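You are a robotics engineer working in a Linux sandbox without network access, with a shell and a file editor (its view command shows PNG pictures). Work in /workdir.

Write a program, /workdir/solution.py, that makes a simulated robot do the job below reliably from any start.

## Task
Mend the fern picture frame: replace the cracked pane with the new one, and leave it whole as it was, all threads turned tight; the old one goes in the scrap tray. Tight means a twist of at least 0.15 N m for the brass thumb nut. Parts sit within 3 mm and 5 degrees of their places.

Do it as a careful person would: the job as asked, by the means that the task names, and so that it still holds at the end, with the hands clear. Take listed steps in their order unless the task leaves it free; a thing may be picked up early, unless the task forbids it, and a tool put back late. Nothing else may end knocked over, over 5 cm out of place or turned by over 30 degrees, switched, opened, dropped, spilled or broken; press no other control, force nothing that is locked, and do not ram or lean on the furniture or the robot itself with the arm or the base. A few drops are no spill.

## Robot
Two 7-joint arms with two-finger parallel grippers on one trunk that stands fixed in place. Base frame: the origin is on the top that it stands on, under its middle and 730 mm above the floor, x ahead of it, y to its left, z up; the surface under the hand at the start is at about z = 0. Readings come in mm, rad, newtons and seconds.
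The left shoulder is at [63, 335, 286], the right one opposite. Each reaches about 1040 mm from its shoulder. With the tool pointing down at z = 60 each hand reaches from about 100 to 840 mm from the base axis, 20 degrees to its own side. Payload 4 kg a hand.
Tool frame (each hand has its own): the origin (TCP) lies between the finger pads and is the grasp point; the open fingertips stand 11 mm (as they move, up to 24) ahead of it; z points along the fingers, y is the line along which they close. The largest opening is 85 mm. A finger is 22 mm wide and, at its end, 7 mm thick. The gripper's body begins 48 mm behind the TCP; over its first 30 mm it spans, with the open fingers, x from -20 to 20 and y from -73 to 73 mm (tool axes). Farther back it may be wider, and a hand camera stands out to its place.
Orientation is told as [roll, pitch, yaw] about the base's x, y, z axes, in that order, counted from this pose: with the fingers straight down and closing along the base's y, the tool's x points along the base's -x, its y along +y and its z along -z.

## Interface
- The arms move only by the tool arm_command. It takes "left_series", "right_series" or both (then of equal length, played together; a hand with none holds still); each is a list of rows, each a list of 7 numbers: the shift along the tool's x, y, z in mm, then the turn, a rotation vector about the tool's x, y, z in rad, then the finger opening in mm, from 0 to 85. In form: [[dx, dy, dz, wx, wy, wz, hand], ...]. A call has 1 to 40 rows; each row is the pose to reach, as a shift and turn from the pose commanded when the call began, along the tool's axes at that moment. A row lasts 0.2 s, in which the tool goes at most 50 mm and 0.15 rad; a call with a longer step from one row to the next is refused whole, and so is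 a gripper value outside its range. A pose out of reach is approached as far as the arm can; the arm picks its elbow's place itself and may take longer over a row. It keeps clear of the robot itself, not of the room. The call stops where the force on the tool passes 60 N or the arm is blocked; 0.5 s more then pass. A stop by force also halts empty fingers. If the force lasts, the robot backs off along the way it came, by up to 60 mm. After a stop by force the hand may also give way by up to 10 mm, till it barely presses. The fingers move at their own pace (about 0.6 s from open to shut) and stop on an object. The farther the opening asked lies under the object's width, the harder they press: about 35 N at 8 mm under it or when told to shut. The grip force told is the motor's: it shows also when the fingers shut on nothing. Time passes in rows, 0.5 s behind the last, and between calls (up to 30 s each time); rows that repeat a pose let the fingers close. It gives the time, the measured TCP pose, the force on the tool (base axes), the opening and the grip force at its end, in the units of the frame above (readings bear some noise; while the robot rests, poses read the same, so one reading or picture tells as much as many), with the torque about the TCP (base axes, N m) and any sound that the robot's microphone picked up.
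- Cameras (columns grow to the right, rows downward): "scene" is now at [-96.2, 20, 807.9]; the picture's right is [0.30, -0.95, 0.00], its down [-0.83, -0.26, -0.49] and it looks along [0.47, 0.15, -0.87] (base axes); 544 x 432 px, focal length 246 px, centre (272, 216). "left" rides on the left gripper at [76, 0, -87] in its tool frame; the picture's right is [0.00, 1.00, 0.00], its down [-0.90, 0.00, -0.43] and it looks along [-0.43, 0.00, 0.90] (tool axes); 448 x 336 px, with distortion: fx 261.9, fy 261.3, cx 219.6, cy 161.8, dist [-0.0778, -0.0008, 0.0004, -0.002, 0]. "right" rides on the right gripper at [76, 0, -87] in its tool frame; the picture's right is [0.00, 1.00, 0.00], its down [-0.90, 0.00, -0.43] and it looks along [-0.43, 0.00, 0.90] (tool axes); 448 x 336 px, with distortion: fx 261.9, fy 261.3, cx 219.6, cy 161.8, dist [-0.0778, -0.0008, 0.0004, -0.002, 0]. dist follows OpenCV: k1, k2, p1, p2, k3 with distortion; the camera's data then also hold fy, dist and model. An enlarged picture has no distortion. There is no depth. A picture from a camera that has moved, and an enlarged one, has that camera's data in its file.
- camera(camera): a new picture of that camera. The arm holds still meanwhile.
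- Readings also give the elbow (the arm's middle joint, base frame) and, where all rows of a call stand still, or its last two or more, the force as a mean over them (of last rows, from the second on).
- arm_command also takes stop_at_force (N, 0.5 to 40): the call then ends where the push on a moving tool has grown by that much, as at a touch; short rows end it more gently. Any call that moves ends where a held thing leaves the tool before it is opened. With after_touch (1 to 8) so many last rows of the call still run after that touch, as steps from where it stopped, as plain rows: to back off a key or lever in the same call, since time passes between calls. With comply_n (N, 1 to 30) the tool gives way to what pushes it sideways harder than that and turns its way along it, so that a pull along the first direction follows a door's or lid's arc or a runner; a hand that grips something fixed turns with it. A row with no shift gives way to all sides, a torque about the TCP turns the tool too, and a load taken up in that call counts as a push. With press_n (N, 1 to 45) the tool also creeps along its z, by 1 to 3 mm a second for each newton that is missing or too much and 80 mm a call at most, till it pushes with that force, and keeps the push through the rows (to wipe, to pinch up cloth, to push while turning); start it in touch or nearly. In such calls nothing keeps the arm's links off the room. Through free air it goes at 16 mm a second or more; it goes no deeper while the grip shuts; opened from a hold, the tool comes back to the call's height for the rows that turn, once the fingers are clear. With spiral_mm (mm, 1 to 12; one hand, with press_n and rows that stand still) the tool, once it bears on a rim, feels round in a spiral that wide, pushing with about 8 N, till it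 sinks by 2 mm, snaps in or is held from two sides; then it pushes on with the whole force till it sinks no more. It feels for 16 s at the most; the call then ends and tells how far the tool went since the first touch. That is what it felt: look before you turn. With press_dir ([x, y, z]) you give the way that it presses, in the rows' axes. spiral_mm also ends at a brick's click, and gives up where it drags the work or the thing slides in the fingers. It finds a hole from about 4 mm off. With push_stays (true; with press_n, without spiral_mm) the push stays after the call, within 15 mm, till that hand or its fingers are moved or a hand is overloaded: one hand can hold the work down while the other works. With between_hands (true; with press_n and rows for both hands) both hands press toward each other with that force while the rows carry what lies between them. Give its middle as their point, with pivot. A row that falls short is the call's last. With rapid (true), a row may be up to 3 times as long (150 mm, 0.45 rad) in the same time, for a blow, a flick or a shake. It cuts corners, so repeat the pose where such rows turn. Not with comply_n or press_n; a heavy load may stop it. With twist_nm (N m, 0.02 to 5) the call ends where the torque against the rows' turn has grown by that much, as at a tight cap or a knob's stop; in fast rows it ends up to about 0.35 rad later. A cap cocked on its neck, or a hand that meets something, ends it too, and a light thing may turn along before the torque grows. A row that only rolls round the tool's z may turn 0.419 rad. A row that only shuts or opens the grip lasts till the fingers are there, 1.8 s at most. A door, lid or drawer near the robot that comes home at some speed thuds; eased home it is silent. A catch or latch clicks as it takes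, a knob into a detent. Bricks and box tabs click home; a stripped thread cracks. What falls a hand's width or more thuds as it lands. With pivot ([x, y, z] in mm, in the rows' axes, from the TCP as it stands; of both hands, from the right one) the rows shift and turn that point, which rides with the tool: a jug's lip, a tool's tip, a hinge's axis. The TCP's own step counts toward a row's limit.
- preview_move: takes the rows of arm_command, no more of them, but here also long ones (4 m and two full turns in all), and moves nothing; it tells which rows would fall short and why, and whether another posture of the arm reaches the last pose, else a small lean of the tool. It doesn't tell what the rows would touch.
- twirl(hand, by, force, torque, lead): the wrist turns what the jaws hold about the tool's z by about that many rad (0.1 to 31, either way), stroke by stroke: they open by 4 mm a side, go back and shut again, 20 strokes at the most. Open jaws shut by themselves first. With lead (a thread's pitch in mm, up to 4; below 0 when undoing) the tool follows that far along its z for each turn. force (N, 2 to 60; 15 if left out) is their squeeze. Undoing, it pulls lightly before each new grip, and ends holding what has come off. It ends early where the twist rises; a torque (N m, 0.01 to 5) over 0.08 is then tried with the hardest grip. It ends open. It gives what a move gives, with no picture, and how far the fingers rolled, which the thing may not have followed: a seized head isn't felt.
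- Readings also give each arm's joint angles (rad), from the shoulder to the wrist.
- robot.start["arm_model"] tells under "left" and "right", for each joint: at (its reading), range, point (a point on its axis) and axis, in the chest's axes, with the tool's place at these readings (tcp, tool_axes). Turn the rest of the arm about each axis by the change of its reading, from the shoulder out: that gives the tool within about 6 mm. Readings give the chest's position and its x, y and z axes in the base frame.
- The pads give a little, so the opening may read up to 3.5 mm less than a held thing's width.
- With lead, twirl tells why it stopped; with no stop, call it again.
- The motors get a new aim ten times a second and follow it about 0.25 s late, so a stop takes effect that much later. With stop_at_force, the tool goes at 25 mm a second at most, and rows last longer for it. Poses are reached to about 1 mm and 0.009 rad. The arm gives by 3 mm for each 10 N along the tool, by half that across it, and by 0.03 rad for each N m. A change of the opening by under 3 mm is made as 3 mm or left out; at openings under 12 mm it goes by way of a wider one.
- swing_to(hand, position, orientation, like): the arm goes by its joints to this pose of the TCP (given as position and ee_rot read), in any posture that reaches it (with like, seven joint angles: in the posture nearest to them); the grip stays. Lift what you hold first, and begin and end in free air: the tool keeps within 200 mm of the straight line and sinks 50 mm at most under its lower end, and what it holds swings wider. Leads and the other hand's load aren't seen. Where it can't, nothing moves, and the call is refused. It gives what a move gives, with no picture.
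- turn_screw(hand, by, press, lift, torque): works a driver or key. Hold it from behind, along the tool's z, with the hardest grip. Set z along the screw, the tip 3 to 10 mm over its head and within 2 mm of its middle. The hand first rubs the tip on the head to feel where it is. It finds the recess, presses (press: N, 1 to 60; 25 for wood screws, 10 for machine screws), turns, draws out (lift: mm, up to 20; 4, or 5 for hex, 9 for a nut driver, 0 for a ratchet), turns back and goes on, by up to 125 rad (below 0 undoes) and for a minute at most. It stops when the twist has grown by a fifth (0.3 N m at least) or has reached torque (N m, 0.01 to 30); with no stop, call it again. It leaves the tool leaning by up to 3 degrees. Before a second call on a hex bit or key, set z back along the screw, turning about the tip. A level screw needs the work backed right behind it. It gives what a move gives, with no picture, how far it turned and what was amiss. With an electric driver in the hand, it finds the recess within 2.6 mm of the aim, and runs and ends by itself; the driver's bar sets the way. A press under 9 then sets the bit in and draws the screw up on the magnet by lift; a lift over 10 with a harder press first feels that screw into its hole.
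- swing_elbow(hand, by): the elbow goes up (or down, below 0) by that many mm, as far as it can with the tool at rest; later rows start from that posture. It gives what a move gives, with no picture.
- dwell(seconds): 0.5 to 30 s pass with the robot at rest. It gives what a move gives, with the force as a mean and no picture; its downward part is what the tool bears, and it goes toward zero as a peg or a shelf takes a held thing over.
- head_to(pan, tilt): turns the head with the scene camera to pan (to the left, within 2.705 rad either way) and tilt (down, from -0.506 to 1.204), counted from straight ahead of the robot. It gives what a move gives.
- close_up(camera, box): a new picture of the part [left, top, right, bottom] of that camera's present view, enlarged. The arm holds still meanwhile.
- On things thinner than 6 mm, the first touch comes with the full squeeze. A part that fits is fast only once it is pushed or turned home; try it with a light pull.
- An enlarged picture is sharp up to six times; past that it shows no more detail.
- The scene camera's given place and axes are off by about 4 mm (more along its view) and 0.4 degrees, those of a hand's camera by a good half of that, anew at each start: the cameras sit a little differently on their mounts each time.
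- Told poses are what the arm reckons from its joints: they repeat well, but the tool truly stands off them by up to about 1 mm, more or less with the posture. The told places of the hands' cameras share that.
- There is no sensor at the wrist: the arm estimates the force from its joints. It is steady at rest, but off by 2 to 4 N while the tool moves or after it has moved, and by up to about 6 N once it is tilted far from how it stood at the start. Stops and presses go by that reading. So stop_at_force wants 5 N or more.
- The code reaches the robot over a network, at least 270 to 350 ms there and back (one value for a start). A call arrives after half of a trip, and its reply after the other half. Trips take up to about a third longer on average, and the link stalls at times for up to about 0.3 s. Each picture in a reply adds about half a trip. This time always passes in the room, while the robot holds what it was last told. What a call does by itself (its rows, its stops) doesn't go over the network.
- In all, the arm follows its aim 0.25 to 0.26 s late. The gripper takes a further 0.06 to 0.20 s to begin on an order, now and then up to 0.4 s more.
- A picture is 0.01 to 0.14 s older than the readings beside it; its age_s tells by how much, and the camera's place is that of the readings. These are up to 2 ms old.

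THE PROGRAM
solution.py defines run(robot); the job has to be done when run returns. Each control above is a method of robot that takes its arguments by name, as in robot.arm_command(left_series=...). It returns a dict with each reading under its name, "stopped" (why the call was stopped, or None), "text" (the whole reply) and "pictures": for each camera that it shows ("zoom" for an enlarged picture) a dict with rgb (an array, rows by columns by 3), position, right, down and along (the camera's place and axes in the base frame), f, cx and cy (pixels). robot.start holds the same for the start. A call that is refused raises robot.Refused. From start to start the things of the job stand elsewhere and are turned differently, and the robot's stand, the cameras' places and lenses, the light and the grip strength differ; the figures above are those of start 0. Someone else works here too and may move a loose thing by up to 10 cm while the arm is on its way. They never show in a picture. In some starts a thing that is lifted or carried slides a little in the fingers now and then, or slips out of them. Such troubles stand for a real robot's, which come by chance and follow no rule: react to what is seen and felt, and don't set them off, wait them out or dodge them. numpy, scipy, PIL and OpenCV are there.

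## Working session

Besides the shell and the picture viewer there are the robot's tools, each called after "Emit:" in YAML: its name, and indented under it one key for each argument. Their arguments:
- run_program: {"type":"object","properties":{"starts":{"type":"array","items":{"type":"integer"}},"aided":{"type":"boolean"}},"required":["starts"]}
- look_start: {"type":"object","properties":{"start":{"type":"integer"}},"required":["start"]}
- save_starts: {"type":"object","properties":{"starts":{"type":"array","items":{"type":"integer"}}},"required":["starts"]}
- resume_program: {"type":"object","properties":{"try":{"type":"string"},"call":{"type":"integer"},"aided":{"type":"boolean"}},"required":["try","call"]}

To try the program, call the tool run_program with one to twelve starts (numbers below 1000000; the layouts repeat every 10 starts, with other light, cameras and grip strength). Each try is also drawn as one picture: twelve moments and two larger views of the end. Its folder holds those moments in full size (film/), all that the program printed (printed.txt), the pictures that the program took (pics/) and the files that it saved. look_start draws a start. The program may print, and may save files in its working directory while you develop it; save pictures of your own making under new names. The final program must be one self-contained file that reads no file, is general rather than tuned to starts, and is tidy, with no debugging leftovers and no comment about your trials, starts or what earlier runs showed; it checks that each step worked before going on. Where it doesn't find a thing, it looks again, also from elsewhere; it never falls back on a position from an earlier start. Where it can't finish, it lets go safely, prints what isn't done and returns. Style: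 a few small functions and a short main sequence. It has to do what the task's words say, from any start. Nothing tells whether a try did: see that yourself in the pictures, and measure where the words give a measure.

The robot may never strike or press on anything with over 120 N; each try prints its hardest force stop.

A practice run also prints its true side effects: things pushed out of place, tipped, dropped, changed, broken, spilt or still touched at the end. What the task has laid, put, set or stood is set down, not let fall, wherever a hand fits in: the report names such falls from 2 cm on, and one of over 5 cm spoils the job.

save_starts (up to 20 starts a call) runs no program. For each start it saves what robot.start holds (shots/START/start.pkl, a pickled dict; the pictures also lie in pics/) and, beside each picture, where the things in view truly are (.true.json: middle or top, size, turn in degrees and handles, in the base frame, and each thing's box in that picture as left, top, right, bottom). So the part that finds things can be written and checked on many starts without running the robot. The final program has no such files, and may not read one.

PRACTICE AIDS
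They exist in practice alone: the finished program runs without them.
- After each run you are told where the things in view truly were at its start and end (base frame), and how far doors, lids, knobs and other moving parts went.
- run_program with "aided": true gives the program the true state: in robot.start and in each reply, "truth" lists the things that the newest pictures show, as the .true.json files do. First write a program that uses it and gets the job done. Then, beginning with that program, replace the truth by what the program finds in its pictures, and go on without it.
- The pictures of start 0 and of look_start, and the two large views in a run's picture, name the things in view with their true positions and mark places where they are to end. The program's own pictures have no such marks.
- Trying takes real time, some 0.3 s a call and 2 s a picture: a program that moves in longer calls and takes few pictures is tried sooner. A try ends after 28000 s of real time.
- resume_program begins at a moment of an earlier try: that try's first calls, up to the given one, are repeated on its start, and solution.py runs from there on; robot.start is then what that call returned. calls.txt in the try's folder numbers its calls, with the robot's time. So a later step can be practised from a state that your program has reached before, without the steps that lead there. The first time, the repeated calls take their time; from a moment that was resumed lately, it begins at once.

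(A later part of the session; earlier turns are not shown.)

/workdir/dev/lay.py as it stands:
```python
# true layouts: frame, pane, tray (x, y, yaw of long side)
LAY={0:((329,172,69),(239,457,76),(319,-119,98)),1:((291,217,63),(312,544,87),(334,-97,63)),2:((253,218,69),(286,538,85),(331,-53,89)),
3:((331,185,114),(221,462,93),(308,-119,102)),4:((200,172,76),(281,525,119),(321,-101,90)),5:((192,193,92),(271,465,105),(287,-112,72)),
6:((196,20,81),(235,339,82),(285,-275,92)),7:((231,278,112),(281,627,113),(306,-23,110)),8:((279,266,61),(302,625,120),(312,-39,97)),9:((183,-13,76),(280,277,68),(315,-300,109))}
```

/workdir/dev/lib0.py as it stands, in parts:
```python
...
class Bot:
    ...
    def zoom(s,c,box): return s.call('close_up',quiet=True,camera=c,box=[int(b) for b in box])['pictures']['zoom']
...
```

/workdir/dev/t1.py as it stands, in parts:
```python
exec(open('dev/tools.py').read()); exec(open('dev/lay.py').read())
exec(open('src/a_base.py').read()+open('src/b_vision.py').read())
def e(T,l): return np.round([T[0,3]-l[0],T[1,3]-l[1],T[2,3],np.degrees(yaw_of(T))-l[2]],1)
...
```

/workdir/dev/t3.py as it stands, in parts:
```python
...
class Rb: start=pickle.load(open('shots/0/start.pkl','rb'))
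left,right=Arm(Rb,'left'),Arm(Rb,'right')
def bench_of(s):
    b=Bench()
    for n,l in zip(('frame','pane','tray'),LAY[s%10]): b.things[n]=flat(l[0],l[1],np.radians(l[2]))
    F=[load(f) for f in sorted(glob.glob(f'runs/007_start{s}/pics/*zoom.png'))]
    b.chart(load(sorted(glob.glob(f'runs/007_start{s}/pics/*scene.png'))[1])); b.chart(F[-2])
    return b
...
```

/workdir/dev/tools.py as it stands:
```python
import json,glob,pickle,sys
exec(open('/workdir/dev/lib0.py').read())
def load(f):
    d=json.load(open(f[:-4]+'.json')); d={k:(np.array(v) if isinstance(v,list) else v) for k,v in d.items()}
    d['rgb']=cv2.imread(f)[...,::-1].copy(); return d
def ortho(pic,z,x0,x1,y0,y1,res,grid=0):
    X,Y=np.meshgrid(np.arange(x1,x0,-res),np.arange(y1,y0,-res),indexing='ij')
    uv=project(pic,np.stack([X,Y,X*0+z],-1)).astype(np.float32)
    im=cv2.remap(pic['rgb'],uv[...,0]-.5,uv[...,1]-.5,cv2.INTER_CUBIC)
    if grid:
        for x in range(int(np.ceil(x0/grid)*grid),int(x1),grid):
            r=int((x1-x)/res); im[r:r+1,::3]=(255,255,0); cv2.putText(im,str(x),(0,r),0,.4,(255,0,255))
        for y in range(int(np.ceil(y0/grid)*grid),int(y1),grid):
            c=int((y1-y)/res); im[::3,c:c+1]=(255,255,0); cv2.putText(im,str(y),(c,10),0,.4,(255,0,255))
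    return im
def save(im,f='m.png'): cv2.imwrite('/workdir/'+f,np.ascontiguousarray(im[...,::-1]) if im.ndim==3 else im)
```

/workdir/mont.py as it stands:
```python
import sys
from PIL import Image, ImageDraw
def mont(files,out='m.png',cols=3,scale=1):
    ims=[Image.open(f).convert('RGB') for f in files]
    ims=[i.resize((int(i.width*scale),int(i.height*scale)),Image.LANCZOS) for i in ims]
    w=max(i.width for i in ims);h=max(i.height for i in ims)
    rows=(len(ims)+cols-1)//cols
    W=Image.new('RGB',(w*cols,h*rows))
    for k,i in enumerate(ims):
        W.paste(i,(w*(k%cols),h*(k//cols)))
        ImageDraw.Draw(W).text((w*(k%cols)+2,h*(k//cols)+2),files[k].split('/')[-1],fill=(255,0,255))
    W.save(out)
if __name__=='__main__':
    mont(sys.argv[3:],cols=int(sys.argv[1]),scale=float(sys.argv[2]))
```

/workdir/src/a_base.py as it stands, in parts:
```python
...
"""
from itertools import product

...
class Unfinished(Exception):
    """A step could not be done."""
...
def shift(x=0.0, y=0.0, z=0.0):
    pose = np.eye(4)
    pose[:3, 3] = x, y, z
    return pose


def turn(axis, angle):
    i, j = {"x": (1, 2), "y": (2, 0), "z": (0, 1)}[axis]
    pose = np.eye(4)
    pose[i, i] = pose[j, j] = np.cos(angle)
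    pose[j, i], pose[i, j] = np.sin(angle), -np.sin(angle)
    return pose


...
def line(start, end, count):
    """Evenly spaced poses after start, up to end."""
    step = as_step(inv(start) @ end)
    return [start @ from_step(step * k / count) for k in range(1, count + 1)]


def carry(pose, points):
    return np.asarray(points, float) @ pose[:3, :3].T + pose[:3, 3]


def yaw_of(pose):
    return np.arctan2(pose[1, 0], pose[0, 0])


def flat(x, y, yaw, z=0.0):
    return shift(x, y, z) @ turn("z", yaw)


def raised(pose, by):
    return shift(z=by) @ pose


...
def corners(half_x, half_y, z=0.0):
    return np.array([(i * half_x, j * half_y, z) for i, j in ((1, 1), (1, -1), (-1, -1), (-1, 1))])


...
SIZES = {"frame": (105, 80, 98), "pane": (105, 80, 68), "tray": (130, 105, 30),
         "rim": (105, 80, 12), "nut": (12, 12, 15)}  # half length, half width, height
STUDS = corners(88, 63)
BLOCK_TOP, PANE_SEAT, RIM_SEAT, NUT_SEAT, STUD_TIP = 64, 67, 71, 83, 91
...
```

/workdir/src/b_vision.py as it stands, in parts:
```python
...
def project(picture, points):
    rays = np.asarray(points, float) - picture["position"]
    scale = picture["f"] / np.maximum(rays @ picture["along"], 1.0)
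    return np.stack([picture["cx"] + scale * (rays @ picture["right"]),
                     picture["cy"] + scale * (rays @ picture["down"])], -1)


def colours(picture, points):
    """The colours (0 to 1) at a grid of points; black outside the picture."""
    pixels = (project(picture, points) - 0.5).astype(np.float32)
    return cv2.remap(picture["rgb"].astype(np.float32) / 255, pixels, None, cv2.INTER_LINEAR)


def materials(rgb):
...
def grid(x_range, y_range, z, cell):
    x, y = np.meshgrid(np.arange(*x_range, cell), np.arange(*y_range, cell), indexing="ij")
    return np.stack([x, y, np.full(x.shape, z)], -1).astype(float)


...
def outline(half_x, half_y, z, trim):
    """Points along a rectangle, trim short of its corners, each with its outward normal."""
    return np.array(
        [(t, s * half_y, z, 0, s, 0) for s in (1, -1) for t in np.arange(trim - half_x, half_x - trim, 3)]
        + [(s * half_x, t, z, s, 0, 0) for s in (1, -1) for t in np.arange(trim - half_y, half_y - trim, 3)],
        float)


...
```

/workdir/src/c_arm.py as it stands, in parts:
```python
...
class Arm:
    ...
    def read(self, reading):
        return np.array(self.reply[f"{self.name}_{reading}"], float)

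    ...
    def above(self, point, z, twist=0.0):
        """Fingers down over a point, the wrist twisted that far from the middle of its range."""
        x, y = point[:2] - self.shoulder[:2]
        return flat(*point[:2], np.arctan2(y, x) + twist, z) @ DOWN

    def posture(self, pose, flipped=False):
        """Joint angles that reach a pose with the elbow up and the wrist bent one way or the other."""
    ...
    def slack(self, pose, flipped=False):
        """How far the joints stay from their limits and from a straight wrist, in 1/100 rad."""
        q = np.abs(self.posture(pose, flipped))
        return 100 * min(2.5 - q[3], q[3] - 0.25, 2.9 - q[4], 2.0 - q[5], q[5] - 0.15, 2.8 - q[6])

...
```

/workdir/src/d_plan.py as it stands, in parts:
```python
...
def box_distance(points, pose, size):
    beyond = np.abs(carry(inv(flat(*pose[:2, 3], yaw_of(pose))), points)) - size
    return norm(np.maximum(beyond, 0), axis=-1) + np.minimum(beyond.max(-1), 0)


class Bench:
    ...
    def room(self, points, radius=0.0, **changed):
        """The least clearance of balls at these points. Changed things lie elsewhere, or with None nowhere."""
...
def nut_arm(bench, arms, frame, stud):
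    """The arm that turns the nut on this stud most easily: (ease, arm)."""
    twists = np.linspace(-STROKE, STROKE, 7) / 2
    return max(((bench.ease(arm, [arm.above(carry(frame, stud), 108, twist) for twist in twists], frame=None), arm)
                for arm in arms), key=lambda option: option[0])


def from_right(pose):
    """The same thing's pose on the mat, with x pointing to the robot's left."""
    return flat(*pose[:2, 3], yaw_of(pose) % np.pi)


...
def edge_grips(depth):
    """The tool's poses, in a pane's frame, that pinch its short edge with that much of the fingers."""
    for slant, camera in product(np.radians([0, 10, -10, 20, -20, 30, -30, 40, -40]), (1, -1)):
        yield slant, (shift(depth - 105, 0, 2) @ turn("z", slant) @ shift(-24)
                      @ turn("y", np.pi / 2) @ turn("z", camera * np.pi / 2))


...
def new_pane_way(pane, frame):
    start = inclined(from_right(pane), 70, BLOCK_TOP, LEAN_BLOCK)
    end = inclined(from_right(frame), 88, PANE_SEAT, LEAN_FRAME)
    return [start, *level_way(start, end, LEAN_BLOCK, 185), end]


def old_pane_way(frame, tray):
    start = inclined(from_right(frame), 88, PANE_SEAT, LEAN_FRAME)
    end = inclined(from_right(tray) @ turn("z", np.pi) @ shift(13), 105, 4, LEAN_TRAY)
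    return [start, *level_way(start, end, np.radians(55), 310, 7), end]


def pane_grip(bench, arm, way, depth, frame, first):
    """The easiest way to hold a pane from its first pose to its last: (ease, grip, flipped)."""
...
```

View /workdir/m.png

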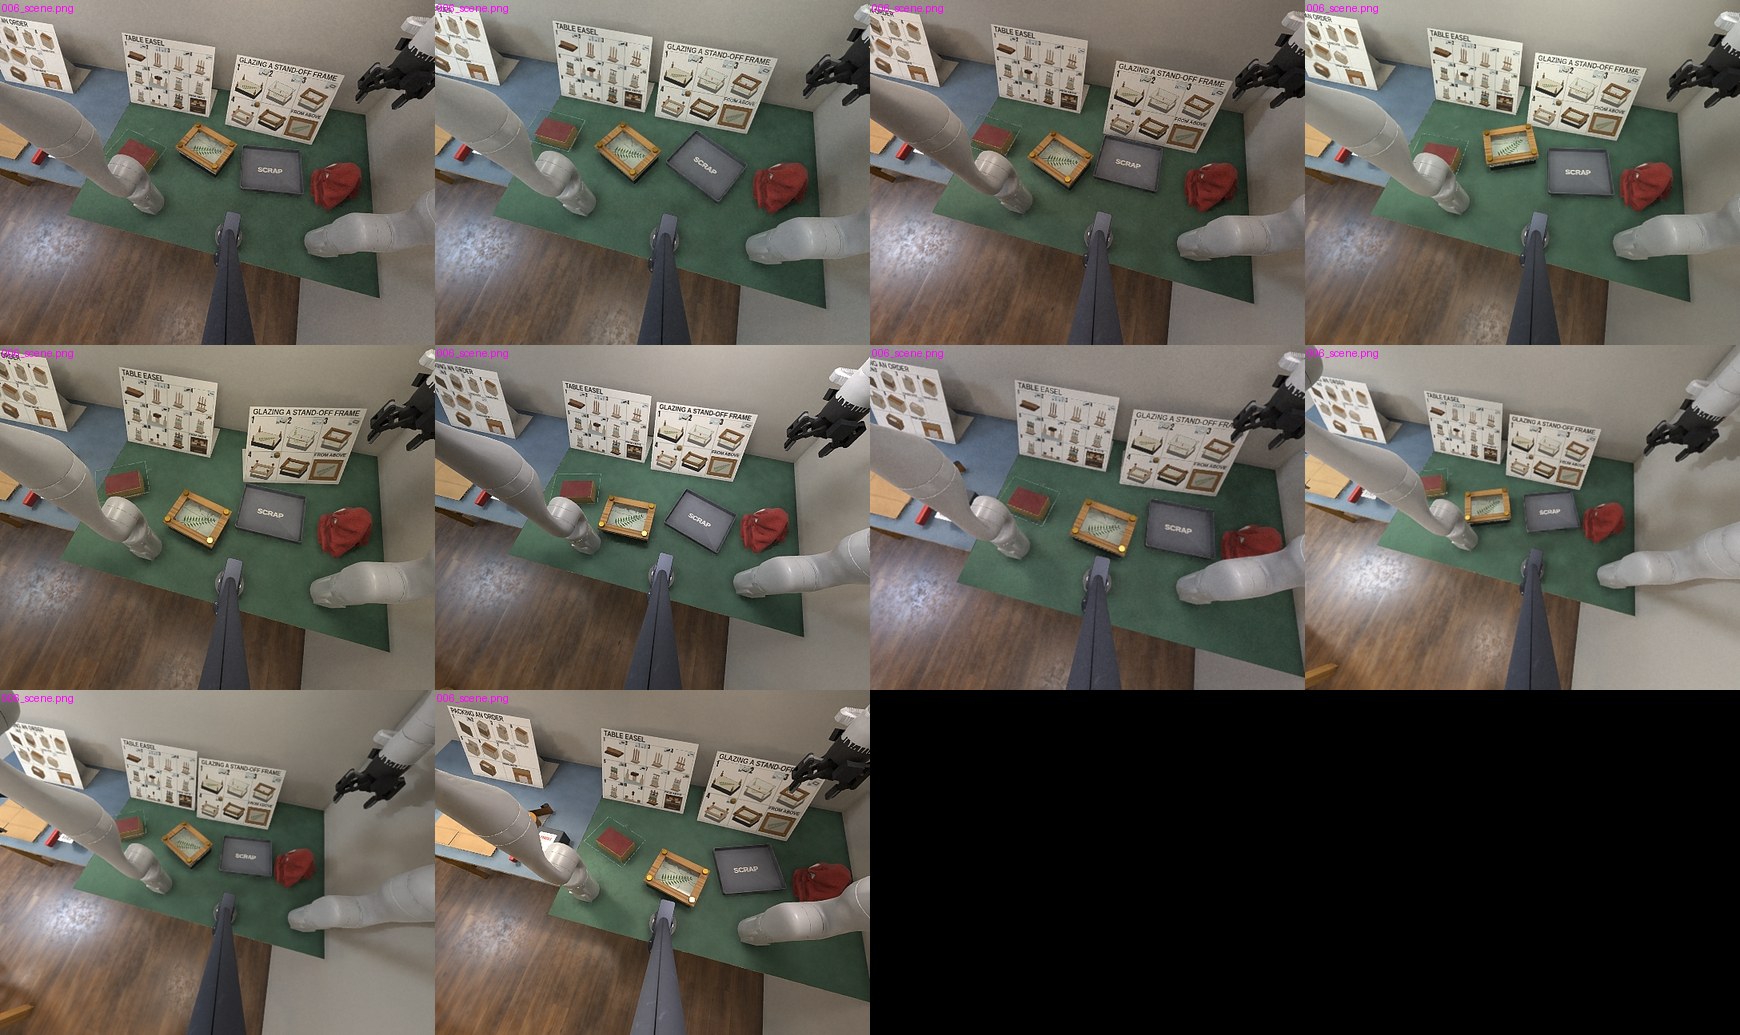

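```bash
cd /workdir; cat > dev/t4.py <<'EOF'
__name__='x'
exec(open('dev/t3.py').read())
ims=[]
for s in range(10,20):
    b=bench_of(s); frame=b.things['frame']; pane=b.things['pane']; tray=b.things['tray']
    border = np.vstack([outline(105, 80, 30, 0)[::6, :3], corners(105, 80, 30)])
    print(s,'border %.0f'%b.room(carry(frame, border), frame=None),[(round(e),a.name[0]) for e,a in(nut_arm(b,(left,right),frame,st) for st in STUDS)],
      'gap %.0f'%box_distance(carry(from_right(tray), (185, 0, 30)), frame, SIZES["frame"]),
      '%.0f'%pane_grip(b, right, new_pane_way(pane, frame), 28, frame, "pane")[0], '%.0f'%pane_grip(b, right, old_pane_way(frame, tray), 22, frame, "frame")[0])
    if s in(10,):
      for way in (new_pane_way(pane, frame),old_pane_way(frame,tray)):
        for (sl,g),fl in product(list(edge_grips(28))[:2],(0,1)):
            print(sl,g[1,0],fl); print(np.array([np.r_[(p@g)[:3,3],right.posture(p@g,fl)] for p in way]))
    ims.append(np.clip(b.to_obstacle*3,0,255).astype(np.uint8)[::-1,::-1])
save(np.vstack([np.hstack(ims[:4]),np.hstack(ims[4:8]),np.hstack(ims[8:]+ims[:2])]))
EOF
python dev/t4.py
```

```text
10 border 26 [(36, 'r'), (21, 'l'), (58, 'r'), (68, 'r')] gap 8 -11 -6
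0.0 1.0 0
[[216.74 367.72 118.74   1.37   0.98   0.     1.93   3.1    1.03  -1.56]
 [216.74 367.72 185.67   1.37   0.82   0.     1.95   3.09   0.89  -1.55]
 [235.86 295.49 185.67   1.3    0.77   0.     2.17   3.14   1.06  -1.57]
 [254.98 223.26 185.67   1.2    0.75   0.     2.38  -3.07   1.24  -1.57]
 [274.1  151.03 185.67   1.05   0.76   0.     2.56  -2.96   1.44  -1.54]
 [293.22  78.79 185.67   0.81   0.84   0.     2.72  -2.76   1.65  -1.41]
 [293.13  78.54  85.46   0.78   1.53   0.     2.53  -2.55   2.3   -1.11]]
0.0 1.0 1
[[216.74 367.72 118.74   1.37   0.98   0.     1.93  -0.04  -1.03   1.58]
 [216.74 367.72 185.67   1.37   0.82   0.     1.95  -0.05  -0.89   1.59]
 [235.86 295.49 185.67   1.3    0.77   0.     2.17  -0.    -1.06   1.57]
 [254.98 223.26 185.67   1.2    0.75   0.     2.38   0.07  -1.24   1.57]
 [274.1  151.03 185.67   1.05   0.76   0.     2.56   0.18  -1.44   1.6 ]
 [293.22  78.79 185.67   0.81   0.84   0.     2.72   0.38  -1.65   1.73]
 [293.13  78.54  85.46   0.78   1.53   0.     2.53   0.59  -2.3    2.03]]
0.0 -1.0 0
[[216.74 367.72 118.74   1.37   0.98   0.     1.93   3.1    1.03   1.58]
 [216.74 367.72 185.67   1.37   0.82   0.     1.95   3.09   0.89   1.59]
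 [235.86 295.49 185.67   1.3    0.77   0.     2.17   3.14   1.06   1.57]
 [254.98 223.26 185.67   1.2    0.75   0.     2.38  -3.07   1.24   1.57]
 [274.1  151.03 185.67   1.05   0.76   0.     2.56  -2.96   1.44   1.6 ]
 [293.22  78.79 185.67   0.81   0.84   0.     2.72  -2.76   1.65   1.73]
 [293.13  78.54  85.46   0.78   1.53   0.     2.53  -2.55   2.3    2.03]]
0.0 -1.0 1
[[216.74 367.72 118.74   1.37   0.98   0.     1.93  -0.04  -1.03  -1.56]
 [216.74 367.72 185.67   1.37   0.82   0.     1.95  -0.05  -0.89  -1.55]
 [235.86 295.49 185.67   1.3    0.77   0.     2.17  -0.    -1.06  -1.57]
 [254.98 223.26 185.67   1.2    0.75   0.     2.38   0.07  -1.24  -1.57]
 [274.1  151.03 185.67   1.05   0.76   0.     2.56   0.18  -1.44  -1.54]
 [293.22  78.79 185.67   0.81   0.84   0.     2.72   0.38  -1.65  -1.41]
 [293.13  78.54  85.46   0.78   1.53   0.     2.53   0.59  -2.3   -1.11]]
0.0 1.0 0
[[293.13  78.54  85.46   0.78   1.53   0.     2.53  -2.55   2.3   -1.11]
 [293.04  78.33 307.87   0.96   0.04   0.     2.01  -0.29   0.51   2.02]
 [294.26  53.28 307.87   0.65   0.16   0.     1.87  -0.69   0.97   3.1 ]
 [295.81  26.85 307.87   0.58   0.36   0.     1.59  -0.59   1.41  -2.7 ]
 [298.43  -0.5  307.87   0.64   0.54   0.     1.31  -0.41   1.75  -2.3 ]
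 [302.44 -28.01 307.87   0.77   0.63   0.     1.15  -0.17   1.95  -1.86]
 [307.69 -54.86 307.87   0.92   0.6    0.     1.2    0.11   1.94  -1.38]
 [313.58 -80.44 307.87   1.08   0.46   0.     1.44   0.35   1.74  -0.97]
 [313.64 -80.86 137.95   1.14   0.85   0.     1.53   0.42   1.55  -1.19]]
0.0 1.0 1
[[293.13  78.54  85.46   0.78   1.53   0.     2.53   0.59  -2.3    2.03]
 [293.04  78.33 307.87   0.96   0.04   0.     2.01   2.86  -0.51  -1.12]
 [294.26  53.28 307.87   0.65   0.16   0.     1.87   2.45  -0.97  -0.04]
 [295.81  26.85 307.87   0.58   0.36   0.     1.59   2.55  -1.41   0.44]
 [298.43  -0.5  307.87   0.64   0.54   0.     1.31   2.73  -1.75   0.84]
 [302.44 -28.01 307.87   0.77   0.63   0.     1.15   2.97  -1.95   1.28]
 [307.69 -54.86 307.87   0.92   0.6    0.     1.2   -3.03  -1.94   1.76]
 [313.58 -80.44 307.87   1.08   0.46   0.     1.44  -2.79  -1.74   2.17]
 [313.64 -80.86 137.95   1.14   0.85   0.     1.53  -2.72  -1.55   1.95]]
0.0 -1.0 0
[[293.13  78.54  85.46   0.78   1.53   0.     2.53  -2.55   2.3    2.03]
 [293.04  78.33 307.87   0.96   0.04   0.     2.01  -0.29   0.51  -1.12]
 [294.26  53.28 307.87   0.65   0.16   0.     1.87  -0.69   0.97  -0.04]
 [295.81  26.85 307.87   0.58   0.36   0.     1.59  -0.59   1.41   0.44]
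 [298.43  -0.5  307.87   0.64   0.54   0.     1.31  -0.41   1.75   0.84]
 [302.44 -28.01 307.87   0.77   0.63   0.     1.15  -0.17   1.95   1.28]
 [307.69 -54.86 307.87   0.92   0.6    0.     1.2    0.11   1.94   1.76]
 [313.58 -80.44 307.87   1.08   0.46   0.     1.44   0.35   1.74   2.17]
 [313.64 -80.86 137.95   1.14   0.85   0.     1.53   0.42   1.55   1.95]]
0.0 -1.0 1
[[293.13  78.54  85.46   0.78   1.53   0.     2.53   0.59  -2.3   -1.11]
 [293.04  78.33 307.87   0.96   0.04   0.     2.01   2.86  -0.51   2.02]
 [294.26  53.28 307.87   0.65   0.16   0.     1.87   2.45  -0.97   3.1 ]
 [295.81  26.85 307.87   0.58   0.36   0.     1.59   2.55  -1.41  -2.7 ]
 [298.43  -0.5  307.87   0.64   0.54   0.     1.31   2.73  -1.75  -2.3 ]
 [302.44 -28.01 307.87   0.77   0.63   0.     1.15   2.97  -1.95  -1.86]
 [307.69 -54.86 307.87   0.92   0.6    0.     1.2   -3.03  -1.94  -1.38]
 [313.58 -80.44 307.87   1.08   0.46   0.     1.44  -2.79  -1.74  -0.97]
 [313.64 -80.86 137.95   1.14   0.85   0.     1.53  -2.72  -1.55  -1.19]]
11 border 25 [(37, 'r'), (43, 'r'), (62, 'r'), (55, 'r')] gap 101 -10 -8
12 border 14 [(2, 'r'), (51, 'r'), (60, 'r'), (40, 'r')] gap 27 -7 -18
13 border 43 [(39, 'r'), (38, 'r'), (-16, 'l'), (69, 'r')] gap 26 -8 -5
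14 border 22 [(-26, 'l'), (75, 'r'), (61, 'r'), (7, 'r')] gap 59 -12 -10
15 border -4 [(-49, 'l'), (41, 'r'), (69, 'r'), (18, 'r')] gap 74 -4 -1
16 border 50 [(40, 'r'), (68, 'r'), (63, 'l'), (-22, 'l')] gap 19 -7 -11
17 border -4 [(-52, 'l'), (-3, 'l'), (64, 'r'), (60, 'r')] gap 17 -10 -19
18 border 45 [(-1, 'l'), (29, 'l'), (72, 'r'), (10, 'r')] gap -4 -3 -12
19 border 41 [(16, 'r'), (62, 'r'), (68, 'l'), (-19, 'r')] gap 17 -19 -7
```

View /workdir/m.png

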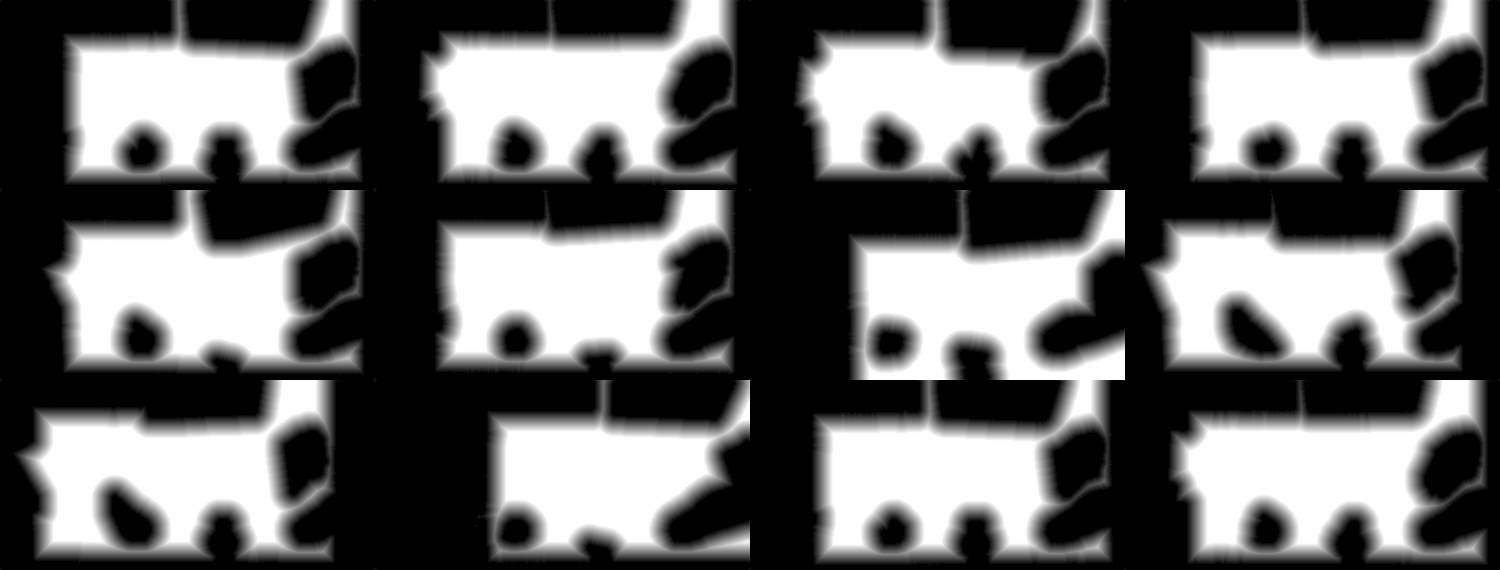

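```bash
cd /workdir; cat > dev/t4.py <<'EOF'
__name__='x'
exec(open('dev/t3.py').read())
print([j['range'] for j in Rb.start['arm_model']['right']['joints']] if 'joints' in Rb.start['arm_model']['right'] else Rb.start['arm_model']['right'])
b=bench_of(11); frame=flat(310,240,np.radians(95)); pane=b.things['pane']; tray=b.things['tray']
for way,first in ((new_pane_way(pane, frame),'pane'),(old_pane_way(frame,tray),'frame')):
    for (sl,g),fl in product(list(edge_grips(28))[:6],(0,1)):
        low = raised(way[0] @ g, 85 - (way[0] @ g)[2, 3])
        last = {"frame": None} if first == "pane" else {"frame": frame, "tray": None}
        print(first,round(sl,2),round(g[1,0]),fl,[round(right.slack(p@g,fl)) for p in way],
          [round(b.room(carry(p,HAND[:,:3]),HAND[:,3],**{"frame": frame, first: None})) for p in (low,low@shift(z=-45))],
          [round(b.room(carry(p,HAND[:,:3]),HAND[:,3],**last)) for p in (way[-1]@g,way[-1]@g@shift(z=-45))])
EOF
python dev/t4.py
```

```text
{'at': [0.73496, 0.27733, -0.01117, 1.39417, 0.00262, 1.46904, 2.39529], 'range': [[-3.05433, 3.05433], [-2.19911, 2.19911], [-3.05433, 3.05433], [0.03491, 2.53073], [-3.05433, 3.05433], [-2.04204, 2.04204], [-3.05433, 3.05433]], 'point': [[60.0, -330.0, -128.3], [63.6, -334.0, 0.0], [110.6, -300.1, 202.4], [149.0, -256.8, 404.7], [297.0, -111.3, 383.8], [374.3, -39.7, 373.1], [374.3, -39.4, 205.7]], 'axis': [[0.0, 0.0, 1.0], [-0.6706, 0.7418, 0.0], [-0.2032, -0.1836, -0.9618], [-0.6785, 0.7346, 0.003], [-0.7307, -0.6753, 0.1006], [-0.6787, 0.7345, 0.0004], [-0.0005, -0.001, 1.0]], 'slides': [False, False, False, False, False, False, False], 'tcp': [374.3, -39.2, 63.6], 'tool_axes': [[-1.0, 0.0004, -0.0005], [0.0004, 1.0, 0.001], [0.0005, 0.001, -1.0]]}
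pane 0.0 1 0 [32, 39, 45, 54, 38, 26, 38] [-22, -40] [-5, -5]
pane 0.0 1 1 [60, 51, 68, 54, 38, 26, 38] [-22, -40] [-5, -5]
pane 0.0 -1 0 [32, 39, 45, 54, 38, 26, 38] [-22, -40] [-5, -5]
pane 0.0 -1 1 [60, 51, 68, 54, 38, 26, 38] [-22, -40] [-5, -5]
pane 0.17 1 0 [64, 51, 63, 69, 55, 44, 51] [-23, -41] [2, -5]
pane 0.17 1 1 [66, 60, 75, 69, 55, 44, 51] [-23, -41] [2, -5]
pane 0.17 -1 0 [66, 60, 75, 69, 55, 44, 51] [-23, -41] [2, -5]
pane 0.17 -1 1 [64, 51, 63, 69, 55, 44, 51] [-23, -41] [2, -5]
pane -0.17 1 0 [-10, -8, 5, 18, 26, 11, 24] [-20, -35] [-9, -5]
pane -0.17 1 1 [60, 49, 67, 44, 26, 11, 24] [-20, -35] [-9, -5]
pane -0.17 -1 0 [-10, -8, 5, 18, 26, 11, 24] [-20, -35] [-9, -5]
pane -0.17 -1 1 [60, 49, 67, 44, 26, 11, 24] [-20, -35] [-9, -5]
frame 0.0 1 0 [38, 3, -25, 8, 21, 2, -5, 2, 14] [-6, -6] [13, 2]
frame 0.0 1 1 [38, 39, 42, 34, 21, 2, -18, -9, -6] [-6, -6] [13, 2]
frame 0.0 -1 0 [38, 66, 82, 49, 21, 2, -5, 2, 14] [-6, -6] [13, 2]
frame 0.0 -1 1 [38, 3, -25, 8, 21, 2, -18, -9, -6] [-6, -6] [13, 2]
frame 0.17 1 0 [51, -6, -28, 1, 2, -11, -8, 8, 20] [2, -6] [63, 55]
frame 0.17 1 1 [51, 45, 39, 27, 2, -11, -17, 3, 4] [2, -6] [63, 55]
frame 0.17 -1 0 [51, 90, 59, 27, 2, -11, -8, 8, 20] [2, -6] [67, 67]
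frame 0.17 -1 1 [51, -6, -28, 1, 2, -11, -17, 3, 4] [2, -6] [67, 67]
frame -0.17 1 0 [24, 22, -21, 18, 39, 13, -2, -4, 8] [-9, -6] [-37, -56]
frame -0.17 1 1 [24, 23, 47, 42, 30, 13, -5, -21, -17] [-9, -6] [-37, -56]
frame -0.17 -1 0 [24, 42, 75, 70, 39, 13, -2, -4, 8] [-9, -6] [-37, -56]
frame -0.17 -1 1 [24, 22, -21, 18, 30, 13, -5, -21, -17] [-9, -6] [-37, -56]
```

```bash
cd /workdir; python - <<'EOF'
import json,glob
for s in range(10):
    f=glob.glob(f'shots/{s}/**/*scene*.true.json',recursive=True)[0]
    T=json.load(open(f)); T=T if isinstance(T,list) else T.get('things',T)
    print(s,[(t['name'][:12],t['centre'],t['size'],t['yaw']) for t in T if 'shirt' in t['name'] or 'glazing' in t['name']])
print([ (t['name'],t['size']) for t in T])
EOF
python mont.py 3 1 runs/007_start10/pics/007_zoom.png runs/007_start14/pics/007_zoom.png runs/007_start10/pics/010_zoom.png
```

```text
0 [('glazing leaf', [603.0, -83.0, 133.0], [420.0, 193.0, 265.0], -93.0)]
1 [('glazing leaf', [631.0, -40.0, 133.0], [420.0, 193.0, 265.0], -89.0)]
2 [('glazing leaf', [554.0, -122.0, 133.0], [420.0, 193.0, 265.0], -90.0)]
3 [('glazing leaf', [599.0, -54.0, 133.0], [420.0, 193.0, 265.0], -88.0)]
4 [('glazing leaf', [586.0, -143.0, 133.0], [420.0, 193.0, 265.0], -77.0)]Traceback (most recent call last):
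  File "<stdin>", line 5, in <module>
KeyError: 'size'
```

View /workdir/m.png

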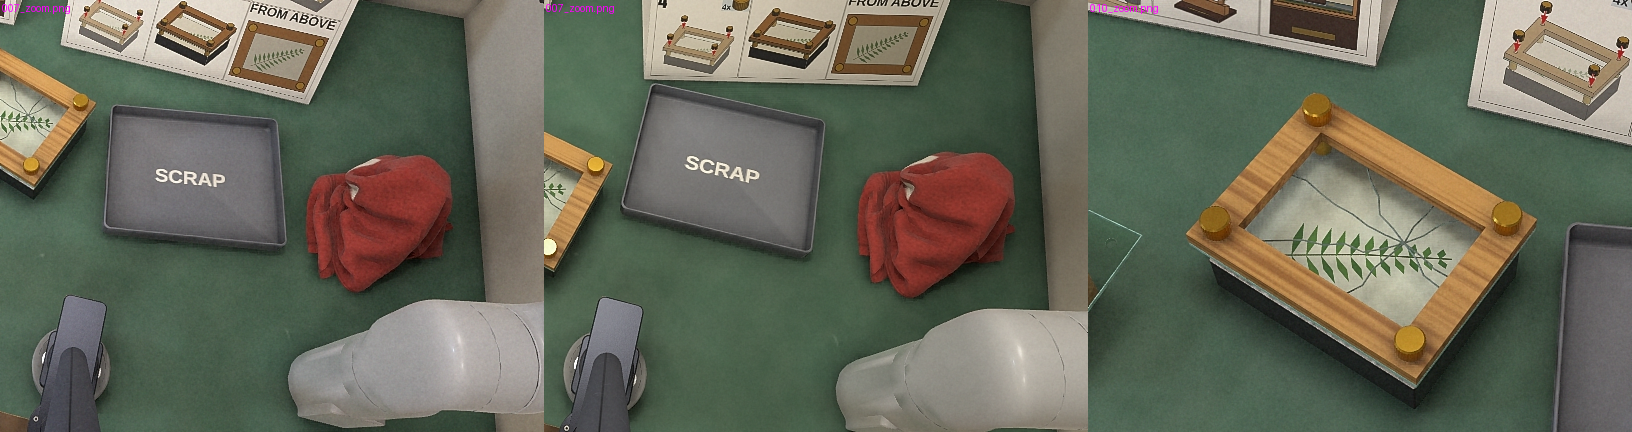

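```bash
cd /workdir; cat > src/d_plan.py <<'EOF'


# ---------------------------------------------------------------- planning

# Balls (x, y, z, radius, in the tool's frame) that cover the hand and wrist.
HAND = np.array([(0, s * y, z, r) for s in (1, -1) for y, z, r in ((24, 8, 13), (42, -30, 17), (50, -76, 19))]
                + [(0, 0, -100, 42), (0, 0, -150, 40), (0, 0, -200, 40), (0, 0, -250, 42), (0, 0, -310, 54),
                   (-38, 0, -112, 22), (70, 0, -102, 26), (50, 22, -168, 32), (50, -22, -168, 32)], float)
COLUMNS = np.array([(60, 330, 64), (60, -330, 64), (0, 0, 60)], float)  # the robot's own: x, y, radius
ROOM = 14       # the clearance that is wanted everywhere
STROKE = 4.1    # how far the wrist turns a nut in one go

# How a pane is tilted up from each place, or let down on it: the line that it hinges on (x, z),
# then in degrees the open hand's lean, the pane's least and its greatest tilt.
Scoop = namedtuple("Scoop", "hinge z lean low high")
AT_BLOCK = Scoop(70, BLOCK_TOP, 22, -2, 20)
AT_FRAME = Scoop(88, PANE_SEAT, 14, -1, 6.5)
AT_TRAY = Scoop(105, 4, 50, 8, 50)


def box_distance(points, pose, size):
    beyond = np.abs(carry(inv(on_mat(pose)), points)) - size
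    return norm(np.maximum(beyond, 0), axis=-1) + np.minimum(beyond.max(-1), 0)


class Bench:
    """The robot, and where the job's things lie. Whatever else hides the mat counts as a tall obstacle."""
    CELL = 4
    FLOOR = grid((-100, 660), (-600, 900), 0, CELL)

    def __init__(self, robot):
        self.robot = robot
        self.arms = self.left, self.right = Arm(robot, "left"), Arm(robot, "right")
        self.things = {}
        self.free = np.zeros(self.FLOOR.shape[:2], bool)
        self.to_obstacle = np.zeros(self.free.shape)

    def chart(self, picture):
        """Add the mat that a picture shows, and what the known things hide of it."""
        free = ndimage.binary_opening(materials(colours(picture, self.FLOOR))["mat"]).astype(np.uint8)
        eye = picture["position"]
        for name, pose in self.things.items():
            half_x, half_y, height = SIZES[name.split()[0]]
            box = carry(on_mat(pose), np.vstack([corners(half_x + 12, half_y + 12, z) for z in (0, height)]))
            shadow = eye + (box - eye) * eye[2] / (eye[2] - box[:, 2:])
            cells = ((shadow - self.FLOOR[0, 0])[:, 1::-1] / self.CELL).round().astype(np.int32)
            cv2.fillConvexPoly(free, cv2.convexHull(cells), 1)
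        self.free |= free > 0
        blocked = ndimage.binary_opening(~self.free, iterations=2)
        self.to_obstacle = self.CELL * ndimage.distance_transform_edt(~blocked)

    def room(self, points, radius=0.0, **changed):
        """The least clearance of balls at these points. Changed things lie elsewhere, or with None nowhere."""
        cells = ((points - self.FLOOR[0, 0])[:, :2] / self.CELL).T
        gaps = [ndimage.map_coordinates(self.to_obstacle, cells, order=1),
                (norm(points[:, None, :2] - COLUMNS[:, :2], axis=-1) - COLUMNS[:, 2]).min(1)]
        gaps += [box_distance(points, pose, SIZES[name.split()[0]])
                 for name, pose in {**self.things, **changed}.items() if pose is not None]
        return np.min(np.array(gaps) - radius)

    def ease(self, arm, poses, flipped=False, **changed):
        """The least clearance or joint slack of an arm over these poses."""
        balls = np.vstack([carry(pose, HAND[:, :3]) for pose in poses])
        return min(self.room(balls, np.tile(HAND[:, 3], len(poses)), **changed),
                   *(arm.slack(pose, flipped) for pose in poses))


def best(options):
    return max(options, key=lambda option: option[0])


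def nut_arm(bench, point):
    """The arm that turns a nut at this point most easily: (ease, arm)."""
    twists = np.linspace(-STROKE, STROKE, 7) / 2
    return best((bench.ease(arm, [arm.above(point, 108, twist) for twist in twists], frame=None), arm)
                for arm in bench.arms)


def from_right(pose):
    """The same thing's pose on the mat, with x pointing to the robot's left."""
    return flat(*pose[:2, 3], yaw_of(pose) % np.pi)


def bed_in(tray):
    """Where the old pane is to lie, with x pointing to the robot's right."""
    return from_right(tray) @ turn("z", np.pi) @ shift(12)


def tilted(place, scoop, degrees):
    return place @ shift(scoop.hinge, 0, scoop.z) @ turn("y", np.radians(degrees)) @ shift(-scoop.hinge)


def scoop_path(place, scoop, grip, count=8):
    """Tool poses from beside a pane, by way of one finger under its edge, to holding it tilted."""
    poses = []
    for rest in np.linspace(1, 0, count):
        edge = tilted(place, scoop, scoop.high + rest * (scoop.low - scoop.high)) @ shift(-105)
        poses.append(edge @ turn("y", np.radians(rest * (scoop.lean - scoop.low))) @ shift(105, 0, 28 * rest)
                     @ grip @ shift(z=5 * rest ** 2))
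    return [shift(*-38 * place[:3, 0]) @ poses[0], *poses]


def turned_over(grip):
    """The same grip, for the pane upside down."""
    return shift(z=4) @ turn("x", np.pi) @ grip


def at_height(pose, z):
    return raised(pose, z - pose[2, 3])


def edge_grips():
    """The tool's poses, in a pane's frame, that pinch its short edge; the squarest first."""
    for slant, along, camera in product((0, 10, -10, 20, -20, 30, -30), (0, 15, -15), (1, -1)):
        yield (shift(-80, along, 2) @ turn("z", np.radians(slant)) @ shift(-24)
               @ turn("y", np.pi / 2) @ turn("z", camera * np.pi / 2))


def pane_grip(bench, frame, old, enough):
    """A grip and wrist posture with enough room to take the old pane to the tray or to fetch the new one."""
    arm, things = bench.right, bench.things
    bare = {f"stud {k}": frame @ shift(*stud) for k, stud in enumerate(STUDS)}
    for grip in edge_grips():
        here = scoop_path(from_right(frame), AT_FRAME, grip, 2)
        if old:
            there = scoop_path(bed_in(things["tray"]), AT_TRAY, turned_over(grip), 2)
        else:
            there = scoop_path(from_right(things["pane"]), AT_BLOCK, grip, 2)
        for flipped in (False, True):
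            if (bench.ease(arm, here, flipped, frame=None, tray=None) >= enough
                    and bench.ease(arm, there, flipped, frame=None, tray=None, pane=None, base=frame, **bare) >= enough
                    and all(arm.slack(pose, flipped) >= enough for pose in carry_path(here[-1], there[-1], old))):
                return grip, flipped
    return None


def carry_path(start, end, old, count=8):
    """Tool poses over the things between two places; the old pane hangs straight down on its way."""
    start, end = (at_height(pose, 330 if old else 190) for pose in (start, end))
    return [start, *line(start, end, count)]


def can_work(bench, frame, enough):
    """Whether the frame can slide to this pose and be mended there."""
    border = np.vstack([outline(105, 80, 30, 0)[::6, :3], corners(105, 80, 30)])
    return (bench.room(carry(frame, border), frame=None) >= enough
            and all(nut_arm(bench, point)[0] >= enough for point in carry(frame, STUDS))
            and all(pane_grip(bench, frame, old, enough) for old in (True, False)))


def work_place(bench):
    """The nearest pose of the frame at which the hands have room for every step."""
    frame = bench.things["frame"]
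    changes = sorted(product(range(-150, 151, 15), range(-150, 151, 15), range(-40, 41, 10)),
                     key=lambda change: norm(np.multiply(change, (1, 1, 1.5))))
    for enough, (x, y, degrees) in product((ROOM, ROOM / 2, 0), changes):
        pose = shift(x, y) @ frame @ turn("z", np.radians(degrees))
        if can_work(bench, pose, enough):
            return pose
    raise Unfinished("there is no room to work on the frame")
EOF
python - <<'EOF'
import re
p='src/a_base.py'; s=open(p).read()
s=s.replace("from itertools import product","from collections import namedtuple\nfrom itertools import product")
s=s.replace('def raised(pose, by):','def on_mat(pose):\n    return flat(*pose[:2, 3], yaw_of(pose))\n\n\ndef raised(pose, by):')
s=s.replace('''"rim": (105, 80, 12), "nut": (12, 12, 15)}''','''"rim": (105, 80, 12), "nut": (12, 12, 15), "base": (98, 73, 46), "stud": (5, 5, 91)}''')
open(p,'w').write(s)
EOF
cat > dev/t3.py <<'EOF'
exec(open('dev/tools.py').read()); exec(open('dev/lay.py').read())
exec(''.join(open(f).read() for f in sorted(glob.glob('src/[a-d]_*.py'))))
class Rb: start=pickle.load(open('shots/0/start.pkl','rb'))
def bench_of(s):
    b=Bench(Rb)
    for n,l in zip(('frame','pane','tray'),LAY[s%10]): b.things[n]=flat(l[0],l[1],np.radians(l[2]))
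    F=[load(f) for f in sorted(glob.glob(f'runs/007_start{s}/pics/*zoom.png'))]
    b.chart(load(sorted(glob.glob(f'runs/007_start{s}/pics/*scene.png'))[1])); b.chart(F[-2])
    return b
if __name__=='__main__':
  for s in range(10,20):
    b=bench_of(s); t=time.time()
    try: W=work_place(b)
    except Unfinished: print(s,'none',time.time()-t); continue
    f=b.things['frame']; e=[e for e in (14,7,0) if can_work(b,W,e)][0]
    d=lambda g:(round(np.degrees(np.arctan2(g[0][1,2],g[0][0,2]))),round(carry(g[0],(0,0,24))[1]),round(g[0][1,0]),g[1])
    print(s,W[:2,3],round(np.degrees(yaw_of(W))),'move',(W-f)[:2,3],round(np.degrees(yaw_of(W)-yaw_of(f))),'ease',e,[(round(e),a.name[0]) for e,a in(nut_arm(b,st) for st in carry(W,STUDS))],d(pane_grip(b,W,True,e)),d(pane_grip(b,W,False,e)),'%.1fs'%(time.time()-t),flush=True)
EOF
timeout 550 python dev/t3.py
```

```text
10 [329. 202.] 89 move [ 0. 30.] 20 ease 14 [(28, 'r'), (35, 'l'), (27, 'r'), (71, 'r')] (0, 0, -1, False) (0, -15, -1, True) 1.2s
11 [306. 247.] 93 move [15. 30.] 30 ease 0 [(21, 'r'), (25, 'l'), (63, 'r'), (75, 'r')] (-20, -15, -1, False) (0, 0, 1, False) 25.6s
12 [343. 248.] 99 move [90. 30.] 30 ease 7 [(38, 'r'), (33, 'l'), (15, 'r'), (73, 'r')] (-10, -15, -1, False) (-20, 15, -1, True) 8.8s
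13 [331. 245.] 104 move [ 0. 60.] -10 ease 14 [(24, 'r'), (27, 'l'), (21, 'r'), (75, 'r')] (0, 0, -1, False) (-10, 15, -1, True) 2.2s
14 [290. 187.] 96 move [90. 15.] 20 ease 7 [(10, 'r'), (49, 'r'), (34, 'r'), (65, 'r')] (0, 0, -1, False) (0, 0, -1, False) 10.7s
15 [192. 133.] 122 move [  0. -60.] 30 ease 0 [(3, 'r'), (6, 'r'), (68, 'r'), (33, 'l')] (0, 0, -1, False) (0, 0, 1, False) 12.5s
16 [241.   5.] 101 move [ 45. -15.] 20 ease 7 [(27, 'r'), (71, 'r'), (30, 'l'), (63, 'l')] (0, 0, -1, False) (10, -15, 1, False) 7.7s
17 [291. 263.] 92 move [ 60. -15.] -20 ease 0 [(7, 'r'), (21, 'l'), (31, 'r'), (75, 'r')] (0, -15, -1, False) (-10, 0, 1, False) 5.0s
18 [324. 266.] 91 move [45.  0.] 30 ease 7 [(8, 'r'), (32, 'l'), (27, 'r'), (75, 'r')] (-10, 0, -1, False) (-10, 15, 1, True) 4.4s
19 [213. -43.] 86 move [ 30. -30.] 10 ease 0 [(11, 'l'), (60, 'r'), (59, 'l'), (45, 'l')] (30, -15, -1, False) (30, 15, 1, False) 19.8s
```

```bash
cd /workdir; cat > dev/t4.py <<'EOF'
__name__='x'
exec(open('dev/t3.py').read())
W={0:(329,202,89),1:(320,247,93),2:(320,260,92),3:(331,220,95),4:(290,200,96),5:(290,190,98),6:(260,20,100),7:(300,290,92),8:(324,280,91),9:(250,-10,100)}
for s in range(10,20):
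  b=bench_of(s); w=W[s%10]; frame=flat(w[0],w[1],np.radians(w[2])); arm=b.right; things=b.things
  bare = {f"stud {k}": frame @ shift(*stud) for k, stud in enumerate(STUDS)}
  border = np.vstack([outline(105, 80, 30, 0)[::6, :3], corners(105, 80, 30)])
  print(s,'border %.0f'%b.room(carry(frame, border), frame=None),[(round(e),a.name[0]) for e,a in(nut_arm(b,st) for st in carry(frame,STUDS))])
  for old in (1,0):
    for grip in list(edge_grips())[:2]:
        here = scoop_path(from_right(frame), AT_FRAME, grip, 2)
        there = scoop_path(bed_in(things["tray"]), AT_TRAY, turned_over(grip), 2) if old else scoop_path(from_right(things["pane"]), AT_BLOCK, grip, 2)
        R=lambda P,**k:[round(b.room(carry(p,HAND[:,:3]),HAND[:,3],**k)) for p in P]
        print('  ','old' if old else 'new',round(grip[1,0]),'room',R(here,frame=None,tray=None),R(there,frame=None, tray=None, pane=None, base=frame, **bare),'slack',*[[round(min(arm.slack(p,fl) for p in P)) for P in(here,there,carry_path(here[-1],there[-1],old))] for fl in(0,1)])
EOF
python dev/t4.py
```

```text
10 border 28 [(28, 'r'), (35, 'l'), (27, 'r'), (71, 'r')]
   old 1 room [41, 79, 61] [27, 56, 122] slack [17, 59, -22] [17, 11, -19]
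   old -1 room [41, 79, 61] [27, 58, 101] slack [17, 59, 15] [17, 11, -22]
   new 1 room [41, 79, 61] [1, -15, -14] slack [17, -20, -19] [17, 49, 12]
   new -1 room [41, 79, 61] [8, 13, 24] slack [17, -20, -19] [17, 49, 12]
11 border 75 [(34, 'r'), (29, 'l'), (50, 'r'), (75, 'r')]
   old 1 room [84, 117, 101] [5, 20, 42] slack [28, 32, -16] [28, -10, -20]
   old -1 room [84, 102, 101] [5, 20, 42] slack [28, 32, -8] [28, -10, -20]
   new 1 room [84, 117, 101] [1, 11, 35] slack [28, 32, 26] [28, 53, 26]
   new -1 room [84, 102, 101] [1, 8, 35] slack [28, 32, 26] [28, 53, 26]
12 border 61 [(22, 'r'), (30, 'l'), (42, 'l'), (75, 'r')]
   old 1 room [71, 84, 81] [19, 47, 83] slack [28, 38, -9] [28, 3, -16]
   old -1 room [52, 53, 53] [19, 47, 48] slack [28, 38, -1] [28, 3, -16]
   new 1 room [71, 84, 81] [-5, -9, 0] slack [28, 16, 25] [28, 56, 26]
   new -1 room [52, 53, 53] [-5, -9, 0] slack [28, 16, 25] [28, 56, 26]
13 border 38 [(33, 'r'), (32, 'l'), (8, 'l'), (74, 'r')]
   old 1 room [53, 85, 73] [36, 70, 102] slack [32, 62, -29] [32, 12, -17]
   old -1 room [53, 57, 55] [36, 60, 114] slack [32, 62, 20] [32, 12, -29]
   new 1 room [53, 85, 73] [7, 0, 14] slack [32, 30, 29] [32, 58, 29]
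   new -1 room [53, 57, 55] [7, 0, 14] slack [32, 30, 29] [32, 58, 29]
14 border 58 [(7, 'r'), (39, 'r'), (43, 'r'), (67, 'r')]
   old 1 room [30, 67, 50] [13, 42, 83] slack [20, 50, -20] [20, 5, -16]
   old -1 room [30, 58, 50] [13, 42, 47] slack [20, 50, 9] [20, 5, -20]
   new 1 room [30, 67, 50] [7, 6, 29] slack [20, 17, 7] [20, 62, 17]
   new -1 room [30, 58, 50] [15, 29, 29] slack [20, 62, 17] [20, 17, 7]
15 border 31 [(8, 'r'), (47, 'r'), (56, 'r'), (62, 'r')]
   old 1 room [24, 62, 44] [22, 42, 109] slack [24, 45, -12] [24, -8, -23]
   old -1 room [24, 62, 44] [22, 51, 109] slack [24, 45, 3] [24, -8, -23]
   new 1 room [24, 62, 44] [-4, -8, 2] slack [24, 70, 20] [24, 76, 20]
   new -1 room [24, 62, 44] [-4, -8, 2] slack [24, 76, 20] [24, 70, 20]
16 border 51 [(54, 'r'), (75, 'r'), (13, 'l'), (61, 'l')]
   old 1 room [26, 63, 46] [11, 36, 110] slack [14, 36, -33] [14, 18, -12]
   old -1 room [26, 63, 46] [11, 36, 78] slack [14, 36, 11] [14, 18, -33]
   new 1 room [26, 63, 46] [-1, 12, 45] slack [14, 0, -8] [14, 14, -8]
   new -1 room [26, 63, 46] [-1, 13, 45] slack [14, 0, -8] [14, 14, -8]
17 border 52 [(-10, 'l'), (25, 'l'), (21, 'r'), (63, 'r')]
   old 1 room [37, 72, 56] [21, 57, 100] slack [28, 49, -11] [28, 12, -22]
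   old -1 room [37, 72, 56] [21, 55, 110] slack [28, 49, 11] [28, 12, -22]
   new 1 room [37, 72, 56] [-17, 4, -2] slack [28, -18, -23] [28, 18, 26]
   new -1 room [37, 72, 56] [-17, 4, -2] slack [28, 18, 26] [28, -18, -23]
18 border 70 [(-4, 'l'), (32, 'l'), (27, 'r'), (75, 'r')]
   old 1 room [43, 81, 64] [24, 54, 107] slack [30, 42, -8] [30, 5, -19]
   old -1 room [43, 81, 64] [24, 57, 118] slack [30, 42, 3] [30, 5, -19]
   new 1 room [43, 81, 64] [-54, -35, -40] slack [30, -30, -25] [30, -25, -25]
   new -1 room [43, 81, 64] [-54, -35, -40] slack [30, -25, -25] [30, -30, -25]
19 border 43 [(30, 'r'), (39, 'r'), (70, 'l'), (65, 'l')]
   old 1 room [16, 54, 36] [11, 38, 93] slack [13, 21, -34] [13, 21, -13]
   old -1 room [16, 54, 36] [11, 38, 129] slack [13, 21, 10] [13, 21, -34]
   new 1 room [16, 54, 36] [-5, 12, 34] slack [13, -16, -23] [13, -1, -23]
   new -1 room [16, 54, 36] [-5, 9, 34] slack [13, -16, -23] [13, -1, -23]
```

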